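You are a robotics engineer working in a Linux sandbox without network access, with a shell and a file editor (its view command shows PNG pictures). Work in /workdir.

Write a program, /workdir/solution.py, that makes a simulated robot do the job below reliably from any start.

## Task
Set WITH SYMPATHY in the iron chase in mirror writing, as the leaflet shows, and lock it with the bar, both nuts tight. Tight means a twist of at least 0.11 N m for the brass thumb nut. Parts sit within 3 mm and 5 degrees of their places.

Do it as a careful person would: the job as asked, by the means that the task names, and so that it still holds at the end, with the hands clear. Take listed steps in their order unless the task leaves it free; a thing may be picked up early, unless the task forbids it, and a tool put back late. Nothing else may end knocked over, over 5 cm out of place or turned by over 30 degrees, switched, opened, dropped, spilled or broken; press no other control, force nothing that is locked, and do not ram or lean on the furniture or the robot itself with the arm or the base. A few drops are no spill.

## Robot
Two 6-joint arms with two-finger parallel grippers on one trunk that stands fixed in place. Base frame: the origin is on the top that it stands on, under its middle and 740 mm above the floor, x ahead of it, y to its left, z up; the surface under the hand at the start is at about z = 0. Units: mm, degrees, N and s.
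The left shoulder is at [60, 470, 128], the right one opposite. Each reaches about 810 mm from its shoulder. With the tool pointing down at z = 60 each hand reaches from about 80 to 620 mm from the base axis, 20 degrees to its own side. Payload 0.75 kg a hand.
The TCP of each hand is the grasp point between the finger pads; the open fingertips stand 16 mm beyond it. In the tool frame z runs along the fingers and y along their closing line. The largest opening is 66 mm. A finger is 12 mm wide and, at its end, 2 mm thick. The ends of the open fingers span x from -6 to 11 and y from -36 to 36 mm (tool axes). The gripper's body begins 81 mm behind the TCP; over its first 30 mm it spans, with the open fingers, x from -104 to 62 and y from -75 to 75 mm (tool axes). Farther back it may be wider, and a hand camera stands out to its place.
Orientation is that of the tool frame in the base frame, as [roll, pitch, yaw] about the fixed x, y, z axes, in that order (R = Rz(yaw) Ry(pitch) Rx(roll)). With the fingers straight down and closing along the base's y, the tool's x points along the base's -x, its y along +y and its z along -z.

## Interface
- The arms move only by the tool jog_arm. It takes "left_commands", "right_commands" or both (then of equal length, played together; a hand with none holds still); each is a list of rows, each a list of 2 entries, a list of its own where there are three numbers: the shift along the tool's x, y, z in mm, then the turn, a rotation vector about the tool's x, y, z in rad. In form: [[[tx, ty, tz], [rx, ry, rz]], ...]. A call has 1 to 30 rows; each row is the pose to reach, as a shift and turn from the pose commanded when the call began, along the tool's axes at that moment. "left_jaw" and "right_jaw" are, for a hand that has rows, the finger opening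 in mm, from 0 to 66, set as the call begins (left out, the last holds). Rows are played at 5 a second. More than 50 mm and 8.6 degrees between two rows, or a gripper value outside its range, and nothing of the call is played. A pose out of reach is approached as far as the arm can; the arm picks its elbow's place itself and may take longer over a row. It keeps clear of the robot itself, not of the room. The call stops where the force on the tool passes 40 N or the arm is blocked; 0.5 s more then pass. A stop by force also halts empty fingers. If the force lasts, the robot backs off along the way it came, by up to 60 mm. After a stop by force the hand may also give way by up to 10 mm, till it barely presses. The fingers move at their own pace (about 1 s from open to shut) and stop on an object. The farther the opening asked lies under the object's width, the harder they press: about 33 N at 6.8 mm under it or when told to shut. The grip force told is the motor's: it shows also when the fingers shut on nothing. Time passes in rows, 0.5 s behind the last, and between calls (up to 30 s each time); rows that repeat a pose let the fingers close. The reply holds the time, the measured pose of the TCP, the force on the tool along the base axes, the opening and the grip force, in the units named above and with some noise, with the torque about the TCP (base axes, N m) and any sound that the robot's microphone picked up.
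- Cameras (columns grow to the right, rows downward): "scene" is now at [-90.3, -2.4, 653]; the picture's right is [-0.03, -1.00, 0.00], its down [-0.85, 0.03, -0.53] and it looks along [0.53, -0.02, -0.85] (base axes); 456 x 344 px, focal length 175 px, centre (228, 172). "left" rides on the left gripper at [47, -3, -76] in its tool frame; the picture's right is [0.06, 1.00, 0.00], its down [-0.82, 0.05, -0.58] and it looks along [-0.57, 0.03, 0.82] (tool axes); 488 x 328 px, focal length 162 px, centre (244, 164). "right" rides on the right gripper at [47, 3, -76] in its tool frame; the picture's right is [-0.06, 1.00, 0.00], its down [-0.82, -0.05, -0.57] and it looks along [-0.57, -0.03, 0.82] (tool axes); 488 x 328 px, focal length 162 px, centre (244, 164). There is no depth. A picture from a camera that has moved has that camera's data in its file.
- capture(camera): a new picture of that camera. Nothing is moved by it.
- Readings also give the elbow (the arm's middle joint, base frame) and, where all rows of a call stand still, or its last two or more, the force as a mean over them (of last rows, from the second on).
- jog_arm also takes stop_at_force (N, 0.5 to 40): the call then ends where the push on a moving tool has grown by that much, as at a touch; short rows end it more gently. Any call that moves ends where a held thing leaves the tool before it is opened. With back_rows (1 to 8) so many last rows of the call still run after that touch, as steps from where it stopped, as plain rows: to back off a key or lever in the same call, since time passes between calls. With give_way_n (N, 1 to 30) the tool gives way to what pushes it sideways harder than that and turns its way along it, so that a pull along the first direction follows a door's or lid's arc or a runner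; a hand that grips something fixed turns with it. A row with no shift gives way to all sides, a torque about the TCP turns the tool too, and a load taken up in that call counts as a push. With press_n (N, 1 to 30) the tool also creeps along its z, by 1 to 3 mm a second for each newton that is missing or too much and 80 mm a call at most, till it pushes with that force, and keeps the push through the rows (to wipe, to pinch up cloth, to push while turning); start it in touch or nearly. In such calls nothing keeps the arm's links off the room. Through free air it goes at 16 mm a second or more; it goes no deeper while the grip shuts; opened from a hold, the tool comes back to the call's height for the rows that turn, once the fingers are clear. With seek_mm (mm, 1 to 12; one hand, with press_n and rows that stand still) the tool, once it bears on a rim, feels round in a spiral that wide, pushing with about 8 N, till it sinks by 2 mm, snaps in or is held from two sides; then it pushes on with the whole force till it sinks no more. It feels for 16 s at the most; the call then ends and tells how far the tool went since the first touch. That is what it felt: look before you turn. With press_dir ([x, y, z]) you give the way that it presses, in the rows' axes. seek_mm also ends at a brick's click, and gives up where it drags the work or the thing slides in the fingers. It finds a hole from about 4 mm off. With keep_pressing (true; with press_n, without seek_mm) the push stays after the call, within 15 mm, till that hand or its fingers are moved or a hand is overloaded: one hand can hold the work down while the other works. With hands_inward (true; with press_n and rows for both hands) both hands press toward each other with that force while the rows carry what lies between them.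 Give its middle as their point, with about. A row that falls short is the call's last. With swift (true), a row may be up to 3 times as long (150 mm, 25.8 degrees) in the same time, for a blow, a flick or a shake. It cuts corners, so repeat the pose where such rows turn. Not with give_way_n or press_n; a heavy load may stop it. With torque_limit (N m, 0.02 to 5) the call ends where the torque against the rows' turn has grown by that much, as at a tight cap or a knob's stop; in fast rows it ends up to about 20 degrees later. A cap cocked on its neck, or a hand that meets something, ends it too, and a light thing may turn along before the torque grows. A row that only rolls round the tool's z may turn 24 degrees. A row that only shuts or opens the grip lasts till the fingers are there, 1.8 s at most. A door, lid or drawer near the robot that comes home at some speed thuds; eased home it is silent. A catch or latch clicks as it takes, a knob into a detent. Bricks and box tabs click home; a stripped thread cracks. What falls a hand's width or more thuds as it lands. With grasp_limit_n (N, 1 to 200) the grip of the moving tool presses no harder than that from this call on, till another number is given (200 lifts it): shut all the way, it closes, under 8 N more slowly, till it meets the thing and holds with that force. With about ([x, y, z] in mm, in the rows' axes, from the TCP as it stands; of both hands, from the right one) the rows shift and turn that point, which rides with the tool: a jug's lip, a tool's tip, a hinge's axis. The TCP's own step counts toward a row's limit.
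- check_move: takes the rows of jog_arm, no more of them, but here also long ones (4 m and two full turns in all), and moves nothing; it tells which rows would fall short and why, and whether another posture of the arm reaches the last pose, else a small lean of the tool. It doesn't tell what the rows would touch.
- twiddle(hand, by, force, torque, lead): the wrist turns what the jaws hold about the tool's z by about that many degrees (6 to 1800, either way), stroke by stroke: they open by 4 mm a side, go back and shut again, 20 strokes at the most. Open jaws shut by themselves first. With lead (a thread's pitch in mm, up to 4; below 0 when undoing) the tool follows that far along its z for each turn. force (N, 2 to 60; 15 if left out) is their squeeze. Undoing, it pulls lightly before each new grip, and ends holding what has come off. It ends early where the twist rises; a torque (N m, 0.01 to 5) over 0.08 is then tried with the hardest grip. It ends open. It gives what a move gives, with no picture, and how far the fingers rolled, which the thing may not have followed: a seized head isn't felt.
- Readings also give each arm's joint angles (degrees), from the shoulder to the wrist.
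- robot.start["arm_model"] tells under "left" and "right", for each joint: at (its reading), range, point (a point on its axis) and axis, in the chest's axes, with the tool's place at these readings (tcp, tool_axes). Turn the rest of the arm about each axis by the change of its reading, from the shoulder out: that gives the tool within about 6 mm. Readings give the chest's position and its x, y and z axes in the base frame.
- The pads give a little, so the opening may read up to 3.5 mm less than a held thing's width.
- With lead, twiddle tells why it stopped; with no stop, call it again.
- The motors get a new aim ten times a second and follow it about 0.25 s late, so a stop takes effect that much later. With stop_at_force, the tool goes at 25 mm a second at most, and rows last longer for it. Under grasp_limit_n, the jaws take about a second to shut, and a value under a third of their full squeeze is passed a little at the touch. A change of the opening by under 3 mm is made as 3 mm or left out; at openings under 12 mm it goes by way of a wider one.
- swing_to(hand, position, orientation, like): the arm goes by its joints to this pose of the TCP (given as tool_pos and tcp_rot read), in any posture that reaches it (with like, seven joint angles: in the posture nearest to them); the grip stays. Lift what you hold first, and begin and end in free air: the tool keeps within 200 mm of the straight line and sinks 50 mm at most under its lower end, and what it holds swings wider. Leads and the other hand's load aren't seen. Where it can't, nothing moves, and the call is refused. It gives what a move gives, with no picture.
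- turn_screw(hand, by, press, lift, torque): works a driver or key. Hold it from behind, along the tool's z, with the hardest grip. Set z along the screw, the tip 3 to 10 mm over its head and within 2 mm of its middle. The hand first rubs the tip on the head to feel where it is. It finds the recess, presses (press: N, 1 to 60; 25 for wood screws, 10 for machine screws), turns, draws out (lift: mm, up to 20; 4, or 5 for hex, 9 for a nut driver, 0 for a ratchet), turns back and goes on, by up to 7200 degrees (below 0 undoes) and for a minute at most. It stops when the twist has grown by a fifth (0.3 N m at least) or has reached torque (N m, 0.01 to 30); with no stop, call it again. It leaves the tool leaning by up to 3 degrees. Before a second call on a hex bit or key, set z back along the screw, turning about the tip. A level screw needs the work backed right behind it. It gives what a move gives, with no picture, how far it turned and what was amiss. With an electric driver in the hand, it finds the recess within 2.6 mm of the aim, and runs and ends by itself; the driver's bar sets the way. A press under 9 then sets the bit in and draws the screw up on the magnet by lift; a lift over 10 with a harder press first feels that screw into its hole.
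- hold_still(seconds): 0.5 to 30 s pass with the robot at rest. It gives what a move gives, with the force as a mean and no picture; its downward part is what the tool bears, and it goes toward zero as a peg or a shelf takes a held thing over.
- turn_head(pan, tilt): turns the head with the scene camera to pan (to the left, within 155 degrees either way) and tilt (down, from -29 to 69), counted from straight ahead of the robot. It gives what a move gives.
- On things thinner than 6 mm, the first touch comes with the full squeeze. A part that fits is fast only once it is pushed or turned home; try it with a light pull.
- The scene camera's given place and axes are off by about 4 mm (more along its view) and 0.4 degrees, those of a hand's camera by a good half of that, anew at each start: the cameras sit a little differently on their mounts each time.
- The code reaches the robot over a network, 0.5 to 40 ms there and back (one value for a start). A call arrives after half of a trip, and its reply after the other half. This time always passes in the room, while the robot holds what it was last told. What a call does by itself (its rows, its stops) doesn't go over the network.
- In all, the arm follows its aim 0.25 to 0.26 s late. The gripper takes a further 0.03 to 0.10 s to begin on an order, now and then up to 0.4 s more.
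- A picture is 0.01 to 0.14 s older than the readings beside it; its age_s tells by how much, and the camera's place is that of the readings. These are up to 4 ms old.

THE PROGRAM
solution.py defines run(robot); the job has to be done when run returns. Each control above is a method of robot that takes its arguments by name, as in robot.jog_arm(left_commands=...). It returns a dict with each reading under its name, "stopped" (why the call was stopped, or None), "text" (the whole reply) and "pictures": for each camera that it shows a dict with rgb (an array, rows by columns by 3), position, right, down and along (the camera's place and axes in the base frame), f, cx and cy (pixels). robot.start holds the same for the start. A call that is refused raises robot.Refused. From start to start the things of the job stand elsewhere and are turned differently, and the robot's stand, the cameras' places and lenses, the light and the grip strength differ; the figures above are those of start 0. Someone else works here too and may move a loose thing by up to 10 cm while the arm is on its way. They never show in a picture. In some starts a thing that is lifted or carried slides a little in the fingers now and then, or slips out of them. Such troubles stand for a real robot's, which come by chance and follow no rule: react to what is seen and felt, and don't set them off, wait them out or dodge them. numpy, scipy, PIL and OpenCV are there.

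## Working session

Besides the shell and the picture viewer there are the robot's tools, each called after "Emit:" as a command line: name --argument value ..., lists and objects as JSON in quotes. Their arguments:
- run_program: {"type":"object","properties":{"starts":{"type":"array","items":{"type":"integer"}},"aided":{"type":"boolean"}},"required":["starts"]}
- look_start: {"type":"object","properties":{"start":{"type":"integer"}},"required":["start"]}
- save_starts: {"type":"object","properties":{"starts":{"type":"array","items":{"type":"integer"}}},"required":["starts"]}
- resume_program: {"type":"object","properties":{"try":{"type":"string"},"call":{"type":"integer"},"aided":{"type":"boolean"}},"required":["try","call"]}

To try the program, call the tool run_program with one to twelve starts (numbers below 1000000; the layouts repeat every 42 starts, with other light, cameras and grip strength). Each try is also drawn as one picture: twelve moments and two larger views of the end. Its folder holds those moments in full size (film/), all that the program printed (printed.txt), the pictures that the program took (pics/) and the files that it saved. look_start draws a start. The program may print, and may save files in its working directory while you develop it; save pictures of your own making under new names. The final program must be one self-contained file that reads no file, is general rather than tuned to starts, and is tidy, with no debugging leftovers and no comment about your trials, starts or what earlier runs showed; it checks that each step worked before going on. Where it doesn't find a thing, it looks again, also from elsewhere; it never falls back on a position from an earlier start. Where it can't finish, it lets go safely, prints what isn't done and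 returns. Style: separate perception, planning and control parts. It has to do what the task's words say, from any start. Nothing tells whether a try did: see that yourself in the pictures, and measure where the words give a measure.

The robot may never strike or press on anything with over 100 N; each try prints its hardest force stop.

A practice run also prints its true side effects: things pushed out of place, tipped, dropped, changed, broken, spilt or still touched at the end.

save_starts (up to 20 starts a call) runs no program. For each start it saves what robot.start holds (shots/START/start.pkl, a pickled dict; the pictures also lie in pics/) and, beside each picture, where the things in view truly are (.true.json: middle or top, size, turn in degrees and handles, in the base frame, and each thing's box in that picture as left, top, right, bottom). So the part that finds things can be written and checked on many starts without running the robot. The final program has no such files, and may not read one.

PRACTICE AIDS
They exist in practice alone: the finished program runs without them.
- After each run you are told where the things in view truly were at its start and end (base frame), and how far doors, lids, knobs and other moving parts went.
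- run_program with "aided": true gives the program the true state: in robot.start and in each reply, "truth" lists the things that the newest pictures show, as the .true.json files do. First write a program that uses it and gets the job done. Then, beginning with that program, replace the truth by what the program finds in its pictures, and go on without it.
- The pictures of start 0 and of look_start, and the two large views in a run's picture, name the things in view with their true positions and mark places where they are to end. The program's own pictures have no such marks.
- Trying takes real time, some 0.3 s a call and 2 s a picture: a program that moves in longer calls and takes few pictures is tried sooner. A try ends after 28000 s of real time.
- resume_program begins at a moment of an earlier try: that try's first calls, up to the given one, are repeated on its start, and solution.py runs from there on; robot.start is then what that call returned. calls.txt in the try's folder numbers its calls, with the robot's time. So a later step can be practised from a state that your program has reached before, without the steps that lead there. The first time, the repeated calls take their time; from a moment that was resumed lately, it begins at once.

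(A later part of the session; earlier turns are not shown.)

```bash
cd /workdir; cat src/40_parts.py src/50_chain.py
```

```text
# ======================================================================================================
# Perception: the parts
# ======================================================================================================

RANDOM = np.random.default_rng(0)
FLAT = (3, 3, 1e-3, 1e-5, 1e-5, 0.15)
CUBE_TURNS = Rotation.create_group('O').as_matrix().round()


def screened(eye, points, solids):
    """Which of the points lie behind one of the solids, seen from the eye."""
    if not len(solids) or not len(points):
        return np.zeros(len(points), bool)
    frames, halves = np.array([frame for frame, _ in solids]), np.array([half - 0.6 for _, half in solids])[:, None]
    start = (eye - frames[:, None, :3, 3]) @ frames[:, :3, :3]
    pace = 1 / ((points - eye) @ frames[:, :3, :3] + 1e-9)
    first, second = (-halves - start) * pace, (halves - start) * pace
    enter, leave = np.minimum(first, second).max(-1), np.maximum(first, second).min(-1)
    return ((enter < leave) & (enter < 1) & (leave > 0)).any(0)


def views_of(views, points, count):
    """The views that show most of these points, and show them largest."""
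    merit = [(view.labels_at(points) != HIDDEN).mean() / np.linalg.norm(points.mean(0) - view.frame[:3, 3]) ** 2
             for view in views]
    return [views[index] for index in np.argsort(merit)[::-1][:count] if merit[index] > 1 / 600 ** 2]


def visible_edges(view, edges, frame, solids):
    toward = unit(apply(inverse(frame), view.frame[:3, 3]) - edges[:, :3])
    facing = np.minimum((edges[:, 6:9] * toward).sum(1), (edges[:, 9:12] * toward).sum(1))
    edges = edges[facing > edges[:, 18]]
    points = apply(frame, edges[:, :3])
    return edges[(view.labels_at(points) != HIDDEN) & ~screened(view.frame[:3, 3], points, solids)]


def find_edges(view, edges, frame, reach):
    """Searches across each edge's image. Returns the normals, the offsets found, their clarity and weight."""
    points = apply(frame, edges[:, :3])
    pixels = view.project(points)
    along = 10 * (view.project(points + 0.1 * edges[:, 3:6] @ frame[:3, :3].T) - pixels)
    outward = view.project(points + 0.1 * edges[:, 12:15] @ frame[:3, :3].T) - pixels
    tangent = unit(along)
    normal = tangent[:, ::-1] * (1, -1)
    normal *= np.where((normal * outward).sum(1, keepdims=True) < 0, -1, 1)
    offsets = np.arange(-reach - 1.5, reach + 1.6, 0.5)
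    profile = 0
    for aside in (-0.8, 0, 0.8):
        at = ((pixels + aside * tangent - 0.5)[:, None] + normal[:, None] * offsets[:, None]).astype(np.float32)
        profile = profile + cv2.remap(view.rgb, at, None, cv2.INTER_CUBIC, borderMode=cv2.BORDER_REPLICATE) / 3
    step = (profile[:, :-4] - profile[:, 4:]) * view.balance
    size = np.linalg.norm(step, axis=-1)
    clarity = size / np.sqrt(profile[:, 2:-2].mean(-1) + 20)
    peak = (size[:, 1:-1] >= size[:, :-2]) & (size[:, 1:-1] > size[:, 2:])
    tinted = (step[:, 1:-1] * edges[:, None, 15:18]).sum(-1) >= -0.03 * size[:, 1:-1]
    merit = np.sqrt(clarity[:, 1:-1]) * peak * tinted / (1 + (offsets[3:-3] / reach) ** 2)
    each, best = np.arange(len(edges)), merit.argmax(1) + 1
    before, top, after = (size[each, best + k] for k in (-1, 0, 1))
    found = offsets[best + 2] + 0.25 * np.clip((after - before) / np.maximum(2 * top - before - after, 1e-6), -1, 1)
    clarity = np.clip(clarity[each, best] / 1.2, 0, 1) ** 2 * (merit.max(1) > 0)
    return normal, (pixels * normal).sum(1) + found, clarity, np.minimum(np.linalg.norm(along, axis=1) / 3, 1)


def fit_edges(part, views, solids, reaches, spread=(5, 5, 5, 0.2, 0.2, 0.2), axes=np.eye(3)):
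    """Moves a part till its edges lie on those in the views; spread tells how far, along and about the axes."""
    start, axes = part.frame, np.kron(np.eye(2), axes)
    prior = axes @ np.diag(np.array(spread, float) ** -2) @ axes.T
    own = part.solids() if len(part.shape.boxes) > 1 else []
    shown = [(view, visible_edges(view, part.shape.edges, start, solids + own)) for view in views]
    shown = [(view, edges) for view, edges in shown if len(edges)]
    part.match = part.gain = part.support = 0.0
    if not shown:
        return part
    local = np.vstack([edges[:, :3] for _, edges in shown])
    cameras = np.concatenate([np.tile(view.frame, (len(edges), 1, 1)) for view, edges in shown])
    lenses = np.vstack([np.tile(view.lens, (len(edges), 1)) for view, edges in shown])
    for reach in reaches:
        normal, target, clarity, weight = map(np.concatenate, zip(*[
            find_edges(view, edges, part.frame, reach) for view, edges in shown]))
        plane = np.c_[normal * lenses[:, :1], (normal * lenses[:, 1:]).sum(1) - target]
        plane = np.einsum('nij,nj->ni', cameras[:, :3, :3], plane)
        for width in (reach / 2, reach / 3, reach / 4):
            points = apply(part.frame, local)
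            sight = points - cameras[:, :3, 3]
            slope = plane / (sight * cameras[:, :3, 2]).sum(1, keepdims=True)
            error, slope = (slope * sight).sum(1), np.c_[slope, np.cross(points - part.centre, slope)]
            trust = weight * clarity / (1 + (error / width) ** 2) ** 2
            information = slope.T @ (slope * trust[:, None])
            pull = prior @ difference(start, part.frame) - slope.T @ (trust * error)
            part.frame = nudged(part.frame, np.linalg.solve(information + prior, pull))
    matched = weight * clarity / (1 + (error / 0.7) ** 4)
    part.support, part.information = weight.sum(), information
    part.match, part.gain = matched.sum() / (part.support + 3), matched.sum() - 0.4 * part.support
    return part


def box_rotations(boxes):
    tilts = Rotation.from_rotvec(np.c_[boxes[:, 4:6], np.zeros(len(boxes))])
    return (tilts * Rotation.from_rotvec(boxes[:, 3:4] * UP)).as_matrix()


class Silhouettes:
    """Rates boxes (x, y, foot, yaw, two tilts, half size) by the area of one colour that their images cover."""

    SIGNS = lattice(*[(-1, 1)] * 3)
    # Each face's corners, in the order in which they run round it as seen from outside.
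    FACES = np.array([[0, 1, 3, 2], [0, 4, 5, 1], [0, 2, 6, 4], [4, 6, 7, 5], [2, 3, 7, 6], [1, 5, 7, 3]])
    EDGES = np.array([pair for pair in itertools.combinations(range(8), 2) if pair[0] ^ pair[1] in (1, 2, 4)])

    def __init__(self, views, worth, place):
        self.views, self.sums = views, []
        for view in views:
            sums = np.cumsum(cv2.GaussianBlur(np.float32(worth)[view.labels], (0, 0), 1), axis=1)
            sums -= sums[:, int(np.clip(view.project(place)[0], 0, sums.shape[1] - 1)), None]
            sight = place - view.frame[:3, 3]
            self.sums.append(sums * np.float32(150 * (sight @ view.frame[:3, 2]) ** 3 / (sight @ sight) / view.lens[0] ** 2))
        rounds = [set(zip(face, np.roll(face, -1))) for face in self.FACES]
        self.sense = np.array([[((b, a) in sides) - ((a, b) in sides) for a, b in self.EDGES] for sides in rounds])

    def rate(self, boxes):
        rotations, halves = box_rotations(boxes), boxes[:, 6:]
        centres = boxes[:, :3] + (np.abs(rotations[:, 2]) * halves).sum(1, keepdims=True) * UP
        corners = centres[:, None] + (self.SIGNS * halves[:, None]) @ rotations.transpose(0, 2, 1)
        count = 6 if halves.max() < 30 else 16
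        places, total = ((np.arange(count) + 0.5) / count)[:, None], 0
        for view, sums in zip(self.views, self.sums):
            eye = np.einsum('nj,nji->ni', view.frame[:3, 3] - centres, rotations)
            outline = np.c_[eye < -halves, eye > halves] @ self.sense
            pixels = view.project(corners)
            start, run = pixels[:, self.EDGES[:, 0]], pixels[:, self.EDGES[:, 1]] - pixels[:, self.EDGES[:, 0]]
            at = np.clip(start[:, :, None] + run[:, :, None] * places - (1, 0.5), -9, 999).astype(np.float32)
            values = cv2.remap(sums, at.reshape(len(boxes), -1, 2), None, cv2.INTER_LINEAR, borderMode=cv2.BORDER_REPLICATE)
            area = (values.reshape(len(boxes), 12, count).mean(2) * run[..., 1] * outline).sum(1)
            total = total + area * (((corners - view.frame[:3, 3]) @ view.frame[:3, 2]).min(1) > 20)
        return total / len(self.views)

    def search(self, boxes, spread, penalty=lambda boxes: 0, rounds=14):
        for index in range(rounds + 1):
            best = boxes[np.argsort(penalty(boxes) - self.rate(boxes))[:10]]
            steps = RANDOM.normal(size=(110, 9)) * (RANDOM.random((110, 9)) < 0.6) * spread * 0.84 ** index
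            boxes = np.vstack([best, best[RANDOM.integers(len(best), size=110)] + steps])
        box = best[:1]
        rotation, half = box_rotations(box)[0], box[0, 6:]
        return pose(rotation, box[0, :3] + np.abs(rotation[2]) @ half * UP), half


def block_misfit(boxes):
    """How far the sizes of boxes are from that of any block."""
    halves = boxes[:, 6:][:, list(itertools.permutations(range(3)))]
    return 4 * ((halves - np.clip(halves, (5.8, 14.9, 10.5), (22.2, 14.9, 11))) ** 2).sum(2).min(1)


def ink_on_face(views, frame, solids):
    """How much of each square millimetre of a block's glyph face looks inked, and how well it is seen."""
    points = apply(frame, lattice(np.arange(48) - 23.5, np.arange(32) - 15.5, [BLOCK_HEIGHT / 2 - 1]))
    ink, weight = np.zeros((2, len(points)))
    for view in views:
        sight = view.frame[:3, 3] - apply(frame, UP * BLOCK_HEIGHT / 2)
        facing = unit(sight) @ frame[:3, 2]
        if facing > 0.25:
            seen = np.nonzero(view.labels_at(points) == WOOD)[0]
            seen = seen[~screened(view.frame[:3, 3], points[seen], solids)]
            sharpness = (facing * 150 / np.linalg.norm(sight)) ** 2
            ink[seen] += sharpness * np.clip(1 - view.labels_at(points[seen], view.yellow) / 42, 0, 1)
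            weight[seen] += sharpness
    return ink / (weight + 1e-9), weight / (weight + 0.3)


def read_block(views, frame, half, solids, count=4):
    """The likeliest blocks to fill a box, by its size and the glyph seen on one of its faces."""
    ranked = []
    for rotation in CUBE_TURNS:
        size, turned = np.abs(rotation.T @ half), frame @ pose(rotation)
        misfits = {shape: 3 * ((size - shape.half + 0.8 * UP) ** 2).sum() for shape in BLOCKS.values()}
        if min(misfits.values()) < 45:
            turned = turned @ shift(z=0.8)
            ink, weight = ink_on_face(views, turned, solids)
            ranked += [(misfit - weight @ (shape.ink * (2 * ink - shape.ink)) + 0.01 * lean(turned), shape, turned)
                       for shape, misfit in misfits.items()]
    return [Part(shape, turned) for _, shape, turned in sorted(ranked, key=lambda entry: entry[0])[:count]]


def occupancy(views, points, colours):
    """For each point, the share of its views that show each of the colours there, and how many views it has."""
    votes, seen = np.zeros((len(colours), len(points))), np.zeros(len(points))
    for view in views:
        sight = view.frame[:3, 3] - points
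        steep = np.nonzero(sight[:, 2] > 0.5 * np.linalg.norm(sight, axis=1))[0]
        labels = view.labels_at(points[steep])
        seen[steep] += labels != HIDDEN
        votes[:, steep] += labels == np.array(colours)[:, None]
    return votes / np.maximum(seen, 1), seen


def footprint_fits(cells, half, pitch):
    """For each cell, how well a part's footprint there fits the occupied cells, and at which yaw."""
    reach = int(np.hypot(*half[:2]) / pitch) + 3
    offsets = lattice(*[np.arange(-reach, reach + 1) * pitch] * 2)
    yaws = np.arange(0, np.pi, 4 * DEG) if half.max() > 30 else [0]
    fits = []
    for yaw in yaws:
        beyond = (np.abs(offsets @ rz(yaw)[:2, :2]) - half[:2]).max(1).reshape(2 * reach + 1, -1)
        inside, around = beyond <= 0, (beyond > 4) & (beyond < 12)
        kernel = inside / inside.sum() - (0.7 if half.max() > 30 else 0.3) * around / around.sum()
        fits.append(cv2.filter2D(cells, -1, np.float32(kernel), borderType=cv2.BORDER_CONSTANT))
    return np.max(fits, 0), np.array(yaws)[np.argmax(fits, 0)]


class Bench:
    """The parts as last seen."""

    PITCH = 4.0
    WORTH = {WOOD: (0, -1, -1, -1, 1, -0.3), BRASS: (0, -0.6, -1, -1, -0.2, 1), STEEL: (0, -1, 0, 1, 0, 0)}

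    def __init__(self):
        self.parts = []

    def of(self, shape):
        return [part for part in self.parts if part.shape is shape]

    @property
    def chase(self):
        return self.of(CHASE)[0]

    def solids(self, centre, radius, but=None):
        near = [part for part in self.parts if part is not but
                and np.linalg.norm(part.centre - centre) < radius + np.linalg.norm(part.shape.half)]
        return [MAT_SOLID] + [solid for part in near for solid in part.solids()]

    def around(self, part, but=None):
        return self.solids(part.centre, np.linalg.norm(part.shape.half) + 25, but or part)

    def level(self, places, chase=True):
        """The height of the table, the mat or the chase's floor at these places."""
        height = MAT_TOP * (np.abs(places[..., :2]) < MAT_HALF + 1).all(-1)
        for part in self.of(CHASE) * chase:
            inside = (np.abs((places[..., :2] - part.centre[:2]) @ part.frame[:2, :2]) < CHASE_HALF[:2]).all(-1)
            height = np.where(inside, part.centre[2] + CHASE_FLOOR, height)
        return height

    def _laid_flat(self, shape, frame):
        """The part lying on the face that is nearly down in this pose; None if there is no such face."""
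        axis = np.abs(frame[2, :3]).argmax()
        upright = frame[:3, axis] * np.sign(frame[2, axis])
        gap = self.level(frame[:3, 3], shape is not CHASE) + shape.half[axis] - frame[2, 3]
        if np.delete(np.abs(frame[2, :3]) * shape.half, axis).max() > 3 or abs(gap) > 5:
            return None
        return Part(shape, nudged(frame, np.r_[gap * UP, np.cross(upright, UP)]))

    def fit(self, part, views, reaches=(4, 2.5, 1.5), but=None):
        """Fits a part to the views: lying flat if it seems to, else freely."""
        solids, start = self.around(part, but), part.frame
        fit_edges(part, views, solids, reaches, (3, 3, 1.5, 0.04, 0.04, 0.2) if part.flat else (4, 4, 4, 0.2, 0.2, 0.2))
        if part.shape in (STRIP, BAR):
            rolls = [part.frame @ pose(ry(angle * DEG)) for angle in range(0, 360, 90 if part.shape is STRIP else 180)]
            part.frame = min(rolls, key=lean)
        part.flat, part.views = False, views
        for frame, near in ((part.frame, (2, 1.5)), (start, reaches)):
            flat = None if part.flat else self._laid_flat(part.shape, frame)
            if flat and fit_edges(flat, views, solids, near, FLAT).match > 0.85 * part.match:
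                part.frame, part.match, part.gain, part.flat = flat.frame, flat.match, flat.gain, True
        part.sure = part.match > 0.55 and (part.sure or part.shape.name not in BLOCKS)
        return part

    def track(self, part, view):
        """Fits a part to a new view, starting from where it was. Returns how far off that was, None if it's gone."""
        spread = FLAT if part.flat else (2.5, 2.5, 1.2, 0.05, 0.05, 0.1)
        found = fit_edges(Part(part.shape, part.frame), [view], self.around(part), (4, 2.5, 1.5), spread)
        self.last = found  #dev
        if found.match < np.clip(0.6 * part.match, 0.38, 0.5):
            return None
        moved = np.linalg.norm(found.corners - part.corners, axis=1).max()
        part.frame, part.views = found.frame, part.views[-7:] * int(moved < 2.5) + [view]
        return moved

    def read_again(self, part):
        """Reads a block anew from its views. True if it is the same block, lying the same way."""
        found = self.best_block(part.views, part.frame, part.shape.half, part)
        if found is None:
            return True
        same = found.shape is part.shape and any(
            np.linalg.norm(difference(found.frame @ turned, part.frame)[3:]) < 0.5 for turned in symmetries(part.shape))
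        say('    read', same, desc(found))  #dev
        if not same and found.gain > fit_edges(Part(part.shape, part.frame), part.views, self.around(part), (1.5,)).gain:
            self.parts[self.parts.index(part)] = found
            return False
        part.sure = found.sure and same
        return True

    def move(self, part, frame):
        """Gives a part a new pose; the chase takes along what is set in it."""
        for other in self.parts if part.shape is CHASE else ():
            if other.set:
                other.frame = frame @ inverse(part.frame) @ other.frame
        part.frame = frame

    def best_block(self, views, frame, half, but=None):
        solids = self.solids(frame[:3, 3], 50, but)
        choices = [self.fit(choice, views, but=but) for choice in read_block(views, frame, half, solids)]
        if not choices:
            return None
        block = max(choices, key=lambda part: part.gain)
        (ink, weight), glyph = ink_on_face(views, block.frame, solids), block.shape.ink
        block.sure = block.match > 0.55 and weight @ (glyph * (2 * ink - glyph)) > 0.5 * glyph @ glyph
        return block

    def find_block(self, views, place):
        silhouettes = Silhouettes(views, self.WORTH[WOOD], place)
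        boxes = np.r_[place[:2], self.level(place), 0, 0, 0, 13, 13, 12] + RANDOM.uniform(-1, 1, (400, 9)) * (
            7, 7, 0, np.pi / 4, 0, 0, 7, 7, 4)
        spread = np.array([3, 3, 0, 0.2, 0, 0, 2, 2, 2])
        found = [self.best_block(views, *silhouettes.search(boxes, spread, block_misfit))]
        for _ in range(2):
            if found[-1] is None or found[-1].match < 0.6:
                boxes[:, 2:6] = RANDOM.uniform(-1, 1, (400, 4)) * (8, np.pi, 0.6, 0.6) + (5, 0, 0, 0)
                spread[2:6] = 3, 0.25, 0.25, 0.25
                found.append(self.best_block(views, *silhouettes.search(boxes, spread, block_misfit, 20)))
        return max(filter(None, found), key=lambda part: part.gain, default=None)

    def _find_other(self, shape, views, place, yaw):
        box = np.r_[place[:2], self.level(place, shape is not CHASE), yaw, 0, 0, shape.half]
        spread = np.array([3, 3, 0, 0.03, 0, 0, 0, 0, 0])
        if shape is NUT:
            box[2], box[6:] = box[2] + 12, (10, 10, 4.5)
        frame, _ = Silhouettes(views, self.WORTH[shape.colour], place).search(box[None], spread, rounds=8)
        if shape is NUT:
            frame = shift(*frame[:2, 3], box[2] - 12 + NUT_HALF[2])
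        frames = [frame, frame @ pose(rz(np.pi))][:2 if shape is CHASE else 1]
        return max((self.fit(Part(shape, frame), views) for frame in frames), key=lambda part: part.gain)

    def has_room(self, part):
        """Whether a part can be there: it neither floats nor lies in another."""
        others = [other for other in self.parts if other is not part]
        inside = any((np.abs(apply(inverse(other.frame), part.centre)) < other.shape.half + 3).all()
                     for other in others if other.shape is not CHASE)
        return not inside and clearance(part.frame, load_points(part.shape, np.eye(4)), self.around(part)) < 7

    def discover(self, views, low, high):
        """Adds the parts that the views show between two corners and that aren't known yet."""
        axes = [np.arange(a, b, self.PITCH) for a, b in zip(low, high)]
        places, size = lattice(*axes, [0.0]), [len(axis) for axis in axes]
        colours, ground = (STEEL, WOOD, BRASS), self.level(places, False)[:, None]
        shares = [occupancy(views, places + (ground + height) * UP, colours) for height in (5, 12, 19)]
        maps = np.max([np.clip(share * 2 - 1, 0, 1) * np.minimum(seen / 2, 1) for share, seen in shares], 0)
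        on_leaflet = (np.abs(apply(inverse(LEAFLET_SOLID[0]), places + 12 * UP)) < LEAFLET_SOLID[1]).all(1)
        maps = dict(zip(colours, np.float32(maps * ~on_leaflet)))

        def covered(part, margin):
            local = apply(inverse(part.frame), places + part.centre[2] * UP)
            return (np.abs(local) < part.shape.half + margin).all(1)

        for shape, count in ((CHASE, 1), (BAR, 1), (NUT, 2), (STRIP, 2), (None, 14)):
            cells = maps[shape.colour if shape else WOOD]
            for part in self.parts:
                cells[covered(part, 5) & (part.shape is not CHASE or shape is BAR)] = 0
            fits, yaws = footprint_fits(cells.reshape(size), shape.half if shape else np.ones(3) * 8, self.PITCH)
            fits, yaws = fits.ravel(), yaws.ravel()
            for _ in range(count + 4 if shape else 30):
                index = fits.argmax()
                if fits[index] < 0.35 or shape and len(self.of(shape)) >= count:
                    break
                place = places[index] + (ground[index] + 12) * UP
                outline = apply(pose(rz(yaws[index]), place), (shape or NUT).corners)
                chosen = views_of(views, np.vstack([outline, place]), 7)
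                part = chosen and (self._find_other(shape, chosen, place, yaws[index]) if shape
                                   else self.find_block(chosen, place))
                fits[np.linalg.norm(places - places[index], axis=1) < (30 if shape else 12)] = 0
                say('   seed', shape and shape.name, place, part and desc(part))  #dev
                if part and part.match > 0.35 and self.has_room(part):
                    self.parts.append(part)
                    fits[covered(part, 7)] = 0


# ======================================================================================================
# Planning
# ======================================================================================================

class Chain:
    """An arm's nominal kinematics: waist, shoulder, elbow, forearm roll, wrist pitch and wrist roll."""

    def __init__(self, model, chest):
        points = np.array(model['point']) + chest
        tool = pose(np.array(model['tool_axes']).T, np.array(model['tcp']) + chest)
        self.shoulder = points[1]
        self.lengths = np.linalg.norm(np.diff([points[1], points[3], points[5], tool[:3, 3]], axis=0), axis=1)
        self.start = pose(Rotation.from_matrix(tool[:3, :3]).as_matrix(), tool[:3, 3])
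        self.limits = np.delete(model['range'], 2, axis=0).T * DEG
        self.limits[:, 1:3] += (self.solve(self.start) - np.delete(model['at'], 2) * DEG)[1:3]

    def links(self, joints):
        """The tool's pose, and each joint's axis and pivot."""
        waist = rz(joints[0])
        upper = waist @ ry(joints[1])
        fore = upper @ ry(joints[2])
        wrist = fore @ rz(joints[3]) @ ry(joints[4])
        elbow = self.shoulder + self.lengths[0] * upper[:, 2]
        centre = elbow + self.lengths[1] * fore[:, 2]
        return (pose(wrist @ rz(joints[5]), centre + self.lengths[2] * wrist[:, 2]),
                np.array([UP, waist[:, 1], waist[:, 1], fore[:, 2], wrist[:, 1], wrist[:, 2]]),
                np.array([self.shoulder, self.shoulder, elbow, centre, centre, centre]))

    def forward(self, joints):
        return self.links(joints)[0]

    def solve(self, tools):
        """The postures for one or many tool poses; not a number where a pose is out of reach."""
        upper, fore, hand = self.lengths
        x, y, z = np.moveaxis(tools[..., :3, 3] - hand * tools[..., :3, 2] - self.shoulder, -1, 0)
        bend = (x * x + y * y + z * z - upper ** 2 - fore ** 2) / (2 * upper * fore)
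        waist, elbow = np.arctan2(y, x), np.arccos(np.where(np.abs(bend) > 1, np.nan, bend))
        shoulder = np.arctan2(np.hypot(x, y), z) - np.arctan2(fore * np.sin(elbow), upper + fore * bend)
        first, second, third = np.moveaxis(tools[..., :3, :3], -2, 0)
        for_waist, for_pitch = waist[..., None], (shoulder + elbow)[..., None]
        ahead = np.cos(for_waist) * first + np.sin(for_waist) * second
        aside = np.cos(for_waist) * second - np.sin(for_waist) * first
        under = np.cos(for_pitch) * ahead - np.sin(for_pitch) * third
        along = np.sin(for_pitch) * ahead + np.cos(for_pitch) * third
        return np.stack([waist, shoulder, elbow, np.arctan2(aside[..., 2], under[..., 2]),
                         np.arccos(np.clip(along[..., 2], -1, 1)), np.arctan2(along[..., 1], -along[..., 0])], -1)

    def slack(self, joints):
        """How far postures are from the joints' limits, a stretched elbow and a straight wrist."""
        low = np.maximum(self.limits[0], np.array([-120, -180, 12, -100, 12, -180]) * DEG)
        high = np.minimum(self.limits[1], np.array([120, 180, 180, 100, 180, 180]) * DEG)
        return np.nan_to_num(np.minimum(joints - low, high - joints).min(-1), nan=-np.pi)
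```

```bash
cd /workdir; cat src/60_plan.py; cat dev/devhead.py dev/build.sh dev/lg.sh
```

```text
SAFE_HEIGHT = 60.0
PUSH_OPENING, NUT_OPENING = 56, 35
NEVER = np.inf
NUT_HOLD = pose(ry(np.pi), (3.3, 0, NUT_HALF[2] - 15 + TIP[2]))
Grasp = collections.namedtuple('Grasp', 'hold width cost')
Pick = collections.namedtuple('Pick', 'cost arm grasp opening')
Move = collections.namedtuple('Move', 'cost part pick target rest')


def box_points(low, high, spacing, radius):
    """Points on a box's surface, each with the room that it needs."""
    points = lattice(*[np.linspace(a, b, int(np.ceil((b - a) / spacing)) + 1) for a, b in zip(low, high)])
    points = points[(np.isclose(points, low) | np.isclose(points, high)).any(1)]
    return np.c_[points, np.full(len(points), radius)]


@functools.lru_cache
def hand_points(opening):
    """The fingers at an opening, and the rail, camera, bracket and wrist behind them, in tool axes."""
    half = opening / 2
    finger = [box_points((-1.25 - 0.36 * back, half + 0.1 * back, TIP[2] - back),
                         (8.85 + 0.3 * back, half + 2 + 0.45 * back, TIP[2] - back + 1e-3), 4 + back / 4, back / 25)
              for back in (0, 3, 6, 10, 15, 20, 26, 33, 41, 50, 62)]
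    finger = np.vstack(finger + [box_points((-28, half + 8, -81), (29, half + 40, -47), 20, 4)])
    body = [((-25, -77, -110), (25, 77, -81)), ((25, -25, -100), (65, 25, -76)),
            ((-110, -30, -150), (-55, 30, -102)), ((-40, -50, -220), (40, 50, -110))]
    return np.vstack([finger, finger * (1, -1, 1, 1)] + [box_points(low, high, 22, 6) for low, high in body])


def load_points(shape, held):
    points = box_points(-shape.half, shape.half, 12, 0)
    return np.c_[apply(held, points[:, :3]), points[:, 3]]


def clearance(tool, points, solids):
    """The least room between points that ride on the tool and the table or one of the solids."""
    places = apply(tool, points[:, :3])
    least, low, high = (places[:, 2] - points[:, 3]).min(), places.min(0) - 20, places.max(0) + 20
    for frame, half in solids:
        extent = np.abs(frame[:3, :3]) @ half
        if (frame[:3, 3] + extent > low).all() and (frame[:3, 3] - extent < high).all():
            beyond = np.abs((places - frame[:3, 3]) @ frame[:3, :3]) - half
            least = min(least, (np.linalg.norm(np.maximum(beyond, 0), axis=1) - points[:, 3]).min())
    return least


def grasp_at(tip, closing, approach, width, cost):
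    return Grasp(pose(np.c_[np.cross(closing, approach), closing, approach], tip) @ shift(*-TIP), width, cost)


def shallow_grasps(shape, axis, top, depth, pitches):
    """Grasps from above whose fingertips reach just so deep, as the chase's walls allow no more."""
    return [grasp_at((top - depth + 5 * abs(np.sin(pitch))) * UP, sign * np.eye(3)[axis],
                     turn(pitch * np.eye(3)[axis]) @ -UP, 2 * shape.half[axis], (pitch / (25 * DEG)) ** 2)
            for pitch in np.array(pitches) * DEG for sign in (-1, 1)]


def slid(grasps, distances):
    return [Grasp(shift(y=distance) @ hold, width, cost + abs(distance) / 20)
            for distance in distances for hold, width, cost in grasps]


@functools.lru_cache
def setting_grasps(shape):
    """The grasps in which a part can be put in its place."""
    if shape is NUT:
        return [Grasp(yaw @ NUT_HOLD, 2 * NUT_HALF[0], 0) for yaw in symmetries(NUT)]
    if shape is BAR:
        return shallow_grasps(shape, 0, shape.half[2], 9, (0, -12, 12, -24, 24))
    if shape is STRIP:
        return slid(shallow_grasps(shape, 0, shape.half[2], 6, (0, -12, 12, -24, 24)), (0, -22, 22))
    return shallow_grasps(shape, 1, shape.half[2] - GLYPH_HEIGHT, 6.3, (0, -10, 10, -20, 20, -30, 30))


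@functools.lru_cache
def carrying_grasps(shape):
    """Grasps through a part's middle from all round it."""
    if shape is NUT:
        closings, tip = [(rz(yaw)[:, 0], 2 * NUT_HALF[0], 0) for yaw in np.arange(0, 180, 30) * DEG], 3 * UP
    else:
        axes = (0, 2) if shape in (STRIP, BAR) else (0, 1, 2)
        closings, tip = [(np.eye(3)[axis], 2 * shape.half[axis], axis == 2) for axis in axes], -UP
    grasps = [grasp_at(tip, sign * closing, turn(angle * closing) @ (np.eye(3)[0] if closing[2] else -UP), width, cost)
              for closing, width, cost in closings for sign in (-1, 1) for angle in np.arange(0, 360, 10) * DEG]
    return slid(grasps, (0, -35, 35, -70, 70)) if shape is STRIP else grasps


def backed_off(tools, height=SAFE_HEIGHT + 18):
    """The poses from which the tool comes in along its fingers, and from which its camera sees the goal."""
    tips = tools[..., 2, 3] + tools[..., 2, :3] @ TIP
    result = np.array(tools)
    result[..., :3, 3] -= tools[..., :3, 2] * 48
    result[..., 2, 3] += np.maximum(height - tips + 48 * tools[..., 2, 2], 0)
    return result


class Planner:
    """Chooses grasps, resting places, ways and viewpoints that the arms reach and that touch nothing."""

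    def __init__(self, bench, arms, base):
        self.bench, self.arms, self.base = bench, arms, base
        self.failures = []
        self.fixtures = [MAT_SOLID, LEAFLET_SOLID, (base @ shift(z=300), np.array([50, 50, 300]))]
        self.fixtures += [(shift(47, y, MAT_TOP + 4), np.array([3.5, 3.5, 4])) for y in (-152, 152)]
        for arm in arms:
            foot = base @ shift(*arm.chain.shoulder[:2])
            self.fixtures += [(foot @ pose(rz(yaw * DEG)), np.array([101, 42, 16])) for yaw in (0, 45, 90, 135)]
            self.fixtures += [(foot @ pose(rz(yaw * DEG)), np.array([58, 45, 160])) for yaw in (0, 60, 120)]

    def obstacles(self, *but):
        return self.fixtures + [solid for part in self.bench.parts if part not in but for solid in part.solids()]

    def strain(self, arm, tools):
        """What it costs an arm to work at these poses; infinite where it can't."""
        joints = arm.solve(tools)
        slack = np.minimum(arm.chain.slack(joints), arm.chain.slack(arm.solve(backed_off(tools))))
        tilt = np.arccos(np.clip(-tools[..., 2, 2], -1, 1))
        wrist = tools[..., :2, 3] - 130 * tools[..., :2, 2]
        crowding = sum(np.exp((160 - np.linalg.norm(wrist - column[:2, 3], axis=-1)) / 30)
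                       for column in (self.base, arm.calibration.shoulder))
        cost = 3 * np.exp(-np.maximum(slack, 0) / (7 * DEG)) + (tilt / (30 * DEG)) ** 2 + np.minimum(crowding, 5)
        cost = cost + (np.maximum(65 * DEG - np.nan_to_num(joints[..., 2]), 0) / (25 * DEG)) ** 2
        for failed_arm, failed in self.failures:
            if failed_arm is arm:
                apart = np.linalg.norm((tools - failed)[..., :3, :] * (40, 40, 40, 1), axis=(-2, -1))
                cost = cost + 3 * np.exp(-(apart / 25) ** 2)
        return np.where((slack > 2 * DEG) & (tilt < 52 * DEG), cost, NEVER)

    def _arc(self, arm, start, end, points):
        """Postures from one to another, lifted where the hand or its load would sink on the way."""
        postures = np.linspace(start, end, 2 + int(np.abs(end - start)[:5].max() / (6 * DEG) + abs(end - start)[5] / (20 * DEG)))
        tools = np.array([arm.tool_at(joints) for joints in postures])
        lowest = (tools[:, 2, :3] @ points[:, :3].T).min(1) + tools[:, 2, 3]
        tools[1:-1, 2, 3] += np.maximum(min(SAFE_HEIGHT + 15, max(lowest[0], lowest[-1], SAFE_HEIGHT)) - lowest[1:-1], 0)
        return list(arm.solve(tools[1:]))

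    def route(self, arm, start, goal, load=None, carried=None, before=(), after=(), room=4.0):
        """A free way from a posture to a tool pose, or None; the robot is asked about the whole trip."""
        points = hand_points(66) if load is None else np.vstack([hand_points(50), load])
        solids, end = self.obstacles(carried), arm.solve(goal)
        ends = [arm.tool_at(start), goal]
        raised = [shift(z=max(150 - tool[2, 3], 0)) @ tool for tool in ends]
        central = [shift(x=np.clip(-10 - tool[0, 3], -110, 130)) @ tool for tool in raised]
        for vias in ([], raised, central, central[:1], central[1:]):
            stops = [start] + [arm.solve(tool) for tool in vias] + [end]
            if arm.chain.slack(np.array(stops[1:])).min() <= 0:
                continue
            path = [joints for a, b in zip(stops, stops[1:]) for joints in self._arc(arm, a, b, points)]
            if (arm.chain.slack(np.array(path)).min() > -4 * DEG
                    and all(clearance(arm.tool_at(joints), points, solids) > room for joints in path[:-1])
                    and arm.permits([*before, *path, *after])):
                return path
        return None

    def _pick(self, part, arm, grasp, cost):
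        """The pick with the widest opening that leaves the fingers room, or None."""
        tool, solids = part.frame @ grasp.hold, self.obstacles(part)
        shut = clearance(tool, hand_points(round(grasp.width)), solids)
        for spare in (14, 9, 6) if shut > 1 else ():
            room = min(shut, clearance(tool, hand_points(round(grasp.width + spare)), solids))
            if room > (1 if spare == 6 else min(shut - 0.5, 2.5)):
                return Pick(cost + 3 * np.exp(-room / 1.5) + (14 - spare) / 10, arm, grasp, round(grasp.width + spare))
        return None

    def _picks(self, part, grasps, extra=None):
        tools, picks = part.frame @ np.array([grasp.hold for grasp in grasps]), []
        for arm in self.arms:
            costs = self.strain(arm, tools) + [grasp.cost for grasp in grasps] + (extra[arm] if extra else 0)
            picks += [self._pick(part, arm, grasps[index], costs[index]) for index in np.nonzero(costs < NEVER)[0]]
        return sorted(filter(None, picks), key=lambda pick: pick.cost)

    def _workable(self, move):
        arm, hold = move.pick.arm, move.pick.grasp.hold
        take, leave = move.part.frame @ hold, move.target @ hold
        above, load = arm.solve(backed_off(take)), load_points(move.part.shape, inverse(hold))
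        there = self.route(arm, arm.joints, backed_off(take), after=[arm.solve(take)])
        return there is not None and self.route(arm, above, shift(z=55) @ leave, load, move.part, there,
                                                [arm.solve(leave)]) is not None

    def _setting_costs(self, shape, goals):
        """For each arm and setting grasp, the cheapest of the goals and its cost."""
        grasps = setting_grasps(shape)
        tools = np.array(goals)[:, None] @ np.array([grasp.hold for grasp in grasps])
        free = np.array([[clearance(tool, hand_points(40), self.fixtures) > 2 for tool in row] for row in tools])
        costs = {arm: np.where(free, self.strain(arm, tools), NEVER) for arm in self.arms}
        return grasps, {arm: cost.min(0) for arm, cost in costs.items()}, {arm: cost.argmin(0) for arm, cost in costs.items()}

    def direct(self, part, goals):
        """A move that takes a part straight to one of its goals, or None."""
        grasps, costs, best = self._setting_costs(part.shape, goals)
        for pick in self._picks(part, grasps, costs)[:8]:
            index = next(index for index, grasp in enumerate(grasps) if grasp is pick.grasp)
            move = Move(pick.cost, part, pick, goals[best[pick.arm][index]], None)
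            if self._workable(move):
                return move
        return None

    def _free_spots(self, part):
        """Places on the mat with room round them, and a cost for how crowded each is."""
        spots = lattice(np.arange(-115.0, 116, 23), np.arange(-375.0, 376, 25), [MAT_TOP + 6])
        room = (MAT_HALF + 25 - np.abs(spots[:, :2])).min(1)
        for frame, half in self.obstacles(part)[1:]:
            room = np.minimum(room, np.linalg.norm(np.maximum(np.abs(apply(inverse(frame), spots)) - half, 0), axis=1))
        return spots[room > 26] * (1, 1, 0), 4 * np.exp((26 - room[room > 26]) / 14)

    def _releases(self, part, picks, stance):
        """Ways to hold a part on or nearly on a face so that it settles there: cost, pick and its rotation."""
        half, releases = part.shape.half, []
        for pick in picks:
            closing = stance @ pick.grasp.hold[:3, 1]
            footing = 7 if part.shape is NUT else np.abs(np.cross(stance.T @ UP, pick.grasp.hold[:3, 1])) @ half
            steadiness = np.arctan2(footing, np.abs(stance[2]) @ half) - 15 * DEG
            for tilt in np.array([0, -10, 10, -20, 20] if footing < 30 else [0]) * DEG:
                rotation = turn(tilt * closing) @ stance
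                slant = np.arccos(np.clip(-(rotation @ pick.grasp.hold[:3, 2])[2], -1, 1))
                if abs(tilt) <= max(steadiness, 0) and slant < 46 * DEG and abs(closing[2]) < 0.1:
                    releases.append((pick.cost + (tilt / (14 * DEG)) ** 2, slant, pick, rotation))
        return releases

    def relay(self, part, goals=None):
        """A move that lays a part down elsewhere, upright if it can be, and best where it can then be set."""
        picks = self._picks(part, carrying_grasps(part.shape))
        spots, crowding = self._free_spots(part)
        yaws = np.arange(0, 360, 30) * DEG
        places = np.array([pose(rz(yaw), spot + MAT_TOP * UP) for spot in spots for yaw in yaws])
        ways = np.linalg.norm(places[:, :3, 3] - part.centre, axis=1)
        worth = np.repeat(crowding, len(yaws)) + ways / 400 + 2 * (ways < 30)
        if goals:
            grasps, costs, _ = self._setting_costs(part.shape, goals)
            tools = places[:, None] @ shift(z=part.shape.half[2]) @ np.array([grasp.hold for grasp in grasps])
            onward = [self.strain(arm, tools) + costs[arm] + [grasp.cost for grasp in grasps] for arm in self.arms]
            worth += np.minimum(np.min(onward, (0, 2)), 15) + np.linalg.norm(places[:, :3, 3] - goals[0][:3, 3], axis=1) / 400
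        stances = [np.eye(3)] + [turned(angle) for turned in (ry, rx) for angle in (np.pi / 2, -np.pi / 2)] + [rx(np.pi)]
        for stance in stances[:1] if part.shape is STRIP else stances:
            choices, rest = [], pose(stance, np.abs(stance[2]) @ part.shape.half * UP)
            for cost, _, pick, rotation in self._releases(part, picks, stance):
                release = pose(rotation, np.abs(rotation[2]) @ part.shape.half * UP)
                if part.shape is NUT and stance[2, 2] > 0.9:
                    release[2, 3] -= 5.8 * np.sin(lean(release))
                total = cost + worth + self.strain(pick.arm, places @ release @ pick.grasp.hold)
                choices += [(total[index], pick, places[index], release) for index in np.argsort(total)[:12]]
            solids, asked = self.obstacles(part), 0
            for cost, pick, place, release in sorted(choices, key=lambda choice: choice[0])[:400]:
                move = Move(cost, part, pick, place @ release, place @ rest)
                load = load_points(part.shape, np.eye(4))
                if (cost < NEVER and asked < 12
                        and clearance(move.target @ pick.grasp.hold, hand_points(round(pick.grasp.width + 10)), solids) > 1.5
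                        and clearance(shift(z=3) @ move.target, load, solids[1:]) > 8):
                    asked += 1
                    if self._workable(move):
                        return move
        return None

    def make_room(self, part):
        """A move that takes away a loose neighbour of a part that can't be gripped."""
        points = load_points(part.shape, np.eye(4))
        gaps = {other: clearance(shift(z=50) @ part.frame, points, [(shift(z=50) @ frame, half) for frame, half in other.solids()])
                for other in self.bench.parts if other is not part and not other.set and other.shape is not CHASE}
        near = sorted((other for other in gaps if gaps[other] < 20), key=gaps.get)
        return next(filter(None, map(self.relay, near[:3])), None)

    def next_move(self, parts, goals):
        """The next move toward having one of the parts at a goal: straight there, by way of the mat, or of a neighbour."""
        for plan in (lambda part: self.direct(part, goals), lambda part: self.relay(part, goals), self.make_room):
            moves = list(filter(None, map(plan, parts)))
            if moves:
                return min(moves, key=lambda move: move.cost)
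        return None

    def push(self, slot):
        """The arm and the tool pose at which open fingers just touch a strip that lies in its place."""
        tools, tips = [], hand_points(PUSH_OPENING)[:, :3]
        for tilt in np.array([-10, 0, 10, 20]) * DEG:
            tool = pose(tool_down(0, tilt), (0, 0, 6 - STRIP_HALF[2])) @ shift(*-TIP)
            low = apply(tool, tips)[apply(tool, tips)[:, 2] < STRIP_HALF[2] + 1]
            tools.append(self.bench.chase.frame @ slot.frame @ shift(-low[:, 0].max() - STRIP_HALF[0] - ROUNDING) @ tool)
        return self.easiest(tools)

    def easiest(self, tools):
        """The arm and the one of these tool poses that suit each other best."""
        choices = [(cost + arm.parked + np.abs(arm.solve(tool) - arm.joints)[5] / 3, arm, tool)
                   for arm in self.arms for cost, tool in zip(self.strain(arm, np.array(tools)), tools) if cost < NEVER]
        return min(choices, key=lambda choice: choice[0])[1:] if choices else None

    def viewpoints(self, points, normals, count, heights, tilts, pitch, seen=(), arms=None):
        """Picks arms and tool poses whose pictures together show these bits of surface best."""
        reach = 1.3 * max(heights)
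        axes = [np.arange(low - reach, high + reach, pitch) for low, high in zip(points.min(0)[:2], points.max(0)[:2])]
        places = lattice(*axes, heights)
        places = places[(places[:, 0] > -230) & (places[:, 0] < 140)]
        rotations = [tool_down(yaw, tilt) for yaw in np.arange(0, 360, 30) * DEG for tilt in np.array(tilts) * DEG]
        tools = np.tile(np.array([pose(rotation) for rotation in rotations]), (len(places), 1, 1))
        tools[:, :3, 3] = np.repeat(places, len(rotations), axis=0)
        arms = arms or self.arms
        strains = np.array([self.strain(arm, tools) + 0.5 * arm.parked for arm in arms])
        usable = np.nonzero(strains.min(0) < 6)[0]
        usable = RANDOM.permutation(usable)[:int(1.2e6 / len(points))]
        tools, strain, takers = tools[usable], strains.min(0)[usable], strains.argmin(0)[usable]

        def shown(cameras):
            sight = np.float32(points)[None] - np.float32(cameras[:, None, :3, 3])
            distance = np.linalg.norm(sight, axis=-1)
            x, y, z = np.moveaxis(sight @ np.float32(cameras[:, :3, :3]), -1, 0)
            free = (np.abs(x) < 1.3 * z) & (np.abs(y) < 0.9 * z) & ((y < -0.3 * z) | (np.abs(x) < 0.22 * z + 0.25 * np.maximum(y, 0)))
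            facing = np.maximum(-(sight * np.float32(normals)).sum(-1) / distance, 0)
            return free * (facing * 150 / np.maximum(distance, 130)) ** 2

        showing = shown(tools @ np.array([arm.calibration.mount for arm in arms])[takers])
        need = np.exp(-1.5 * shown(np.array([view.frame for view in seen])).sum(0)) if seen else np.ones(len(points))
        showing, chosen, solids = 1 - np.exp(-1.5 * showing), [], self.obstacles()
        for _ in range(count):
            merit = showing @ np.float32(need) * np.exp(-strain / 12)
            for index in np.argsort(-merit)[:40]:
                arm, strain[index] = arms[takers[index]], NEVER
                if clearance(tools[index], hand_points(66), solids) > 12 and self.route(arm, arm.joints, tools[index]):
                    chosen.append((arm, tools[index]))
                    need = need * (1 - showing[index])
                    break
        return chosen


import sys, time, pickle, os
sys.path.insert(0, '/workdir/dev')
from base import Logged
np.set_printoptions(precision=2, suppress=True, linewidth=200)
cv2.setNumThreads(1)
_log = open('dev.txt' if '/runs/' in os.getcwd() else os.environ.get('DEVLOG', '/dev/null'), 'w', buffering=1)
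KIND, STOP, START, DD = ["survey"], [99], [0], np.array([1, 1, 1, 57.3, 57.3, 57.3])
def say(*a): print(*a, file=_log)
def desc(p): return f"{p.shape.name}({p.centre[0]:.1f},{p.centre[1]:.1f},{p.centre[2]:.1f}) y{heading(p.frame)/DEG:.0f} t{lean(p.frame)/DEG:.0f} m{p.match:.2f} g{p.gain:.0f} v{len(p.views)}{'F' * p.flat}{'?' * (not p.sure)}"
def rep(a, label, T):
    r = a.reply; t = a.tool()
    say(label, 't', r['clock'], (difference(t, T) * DD).round(1), 'F', r[a.name + '_wrist_force'], 'o', r[a.name + '_opening'], r[a.name + '_grasp_force'])
#!/bin/bash
# build.sh [extra python line] : dev build; build.sh final : tidy build
cd /workdir
cat src/*.py dev/devhead.py > dev/sol.py
if [ "$1" = final ]; then cat src/*.py | grep -v '#dev$' > solution.py
elif [ -f "$1" ]; then cat dev/sol.py "$1" > solution.py
else (cat dev/sol.py; echo "$1") > solution.py; fi
python3 -c "import ast;ast.parse(open('solution.py').read())"; python3 -m pyflakes solution.py 2>/dev/null | head
#!/bin/bash
# lg.sh run start [extra-exclude] : filtered log
F='seed|  view |^    [A-Za-z]+\(|settle|^bench|chase True|held m'
[ -n "$3" ] && F="$F|$3"
grep -v -E "$F" /workdir/runs/$(printf %03d $1)_start$2/dev.txt | cut -c1-${W:-170}
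```

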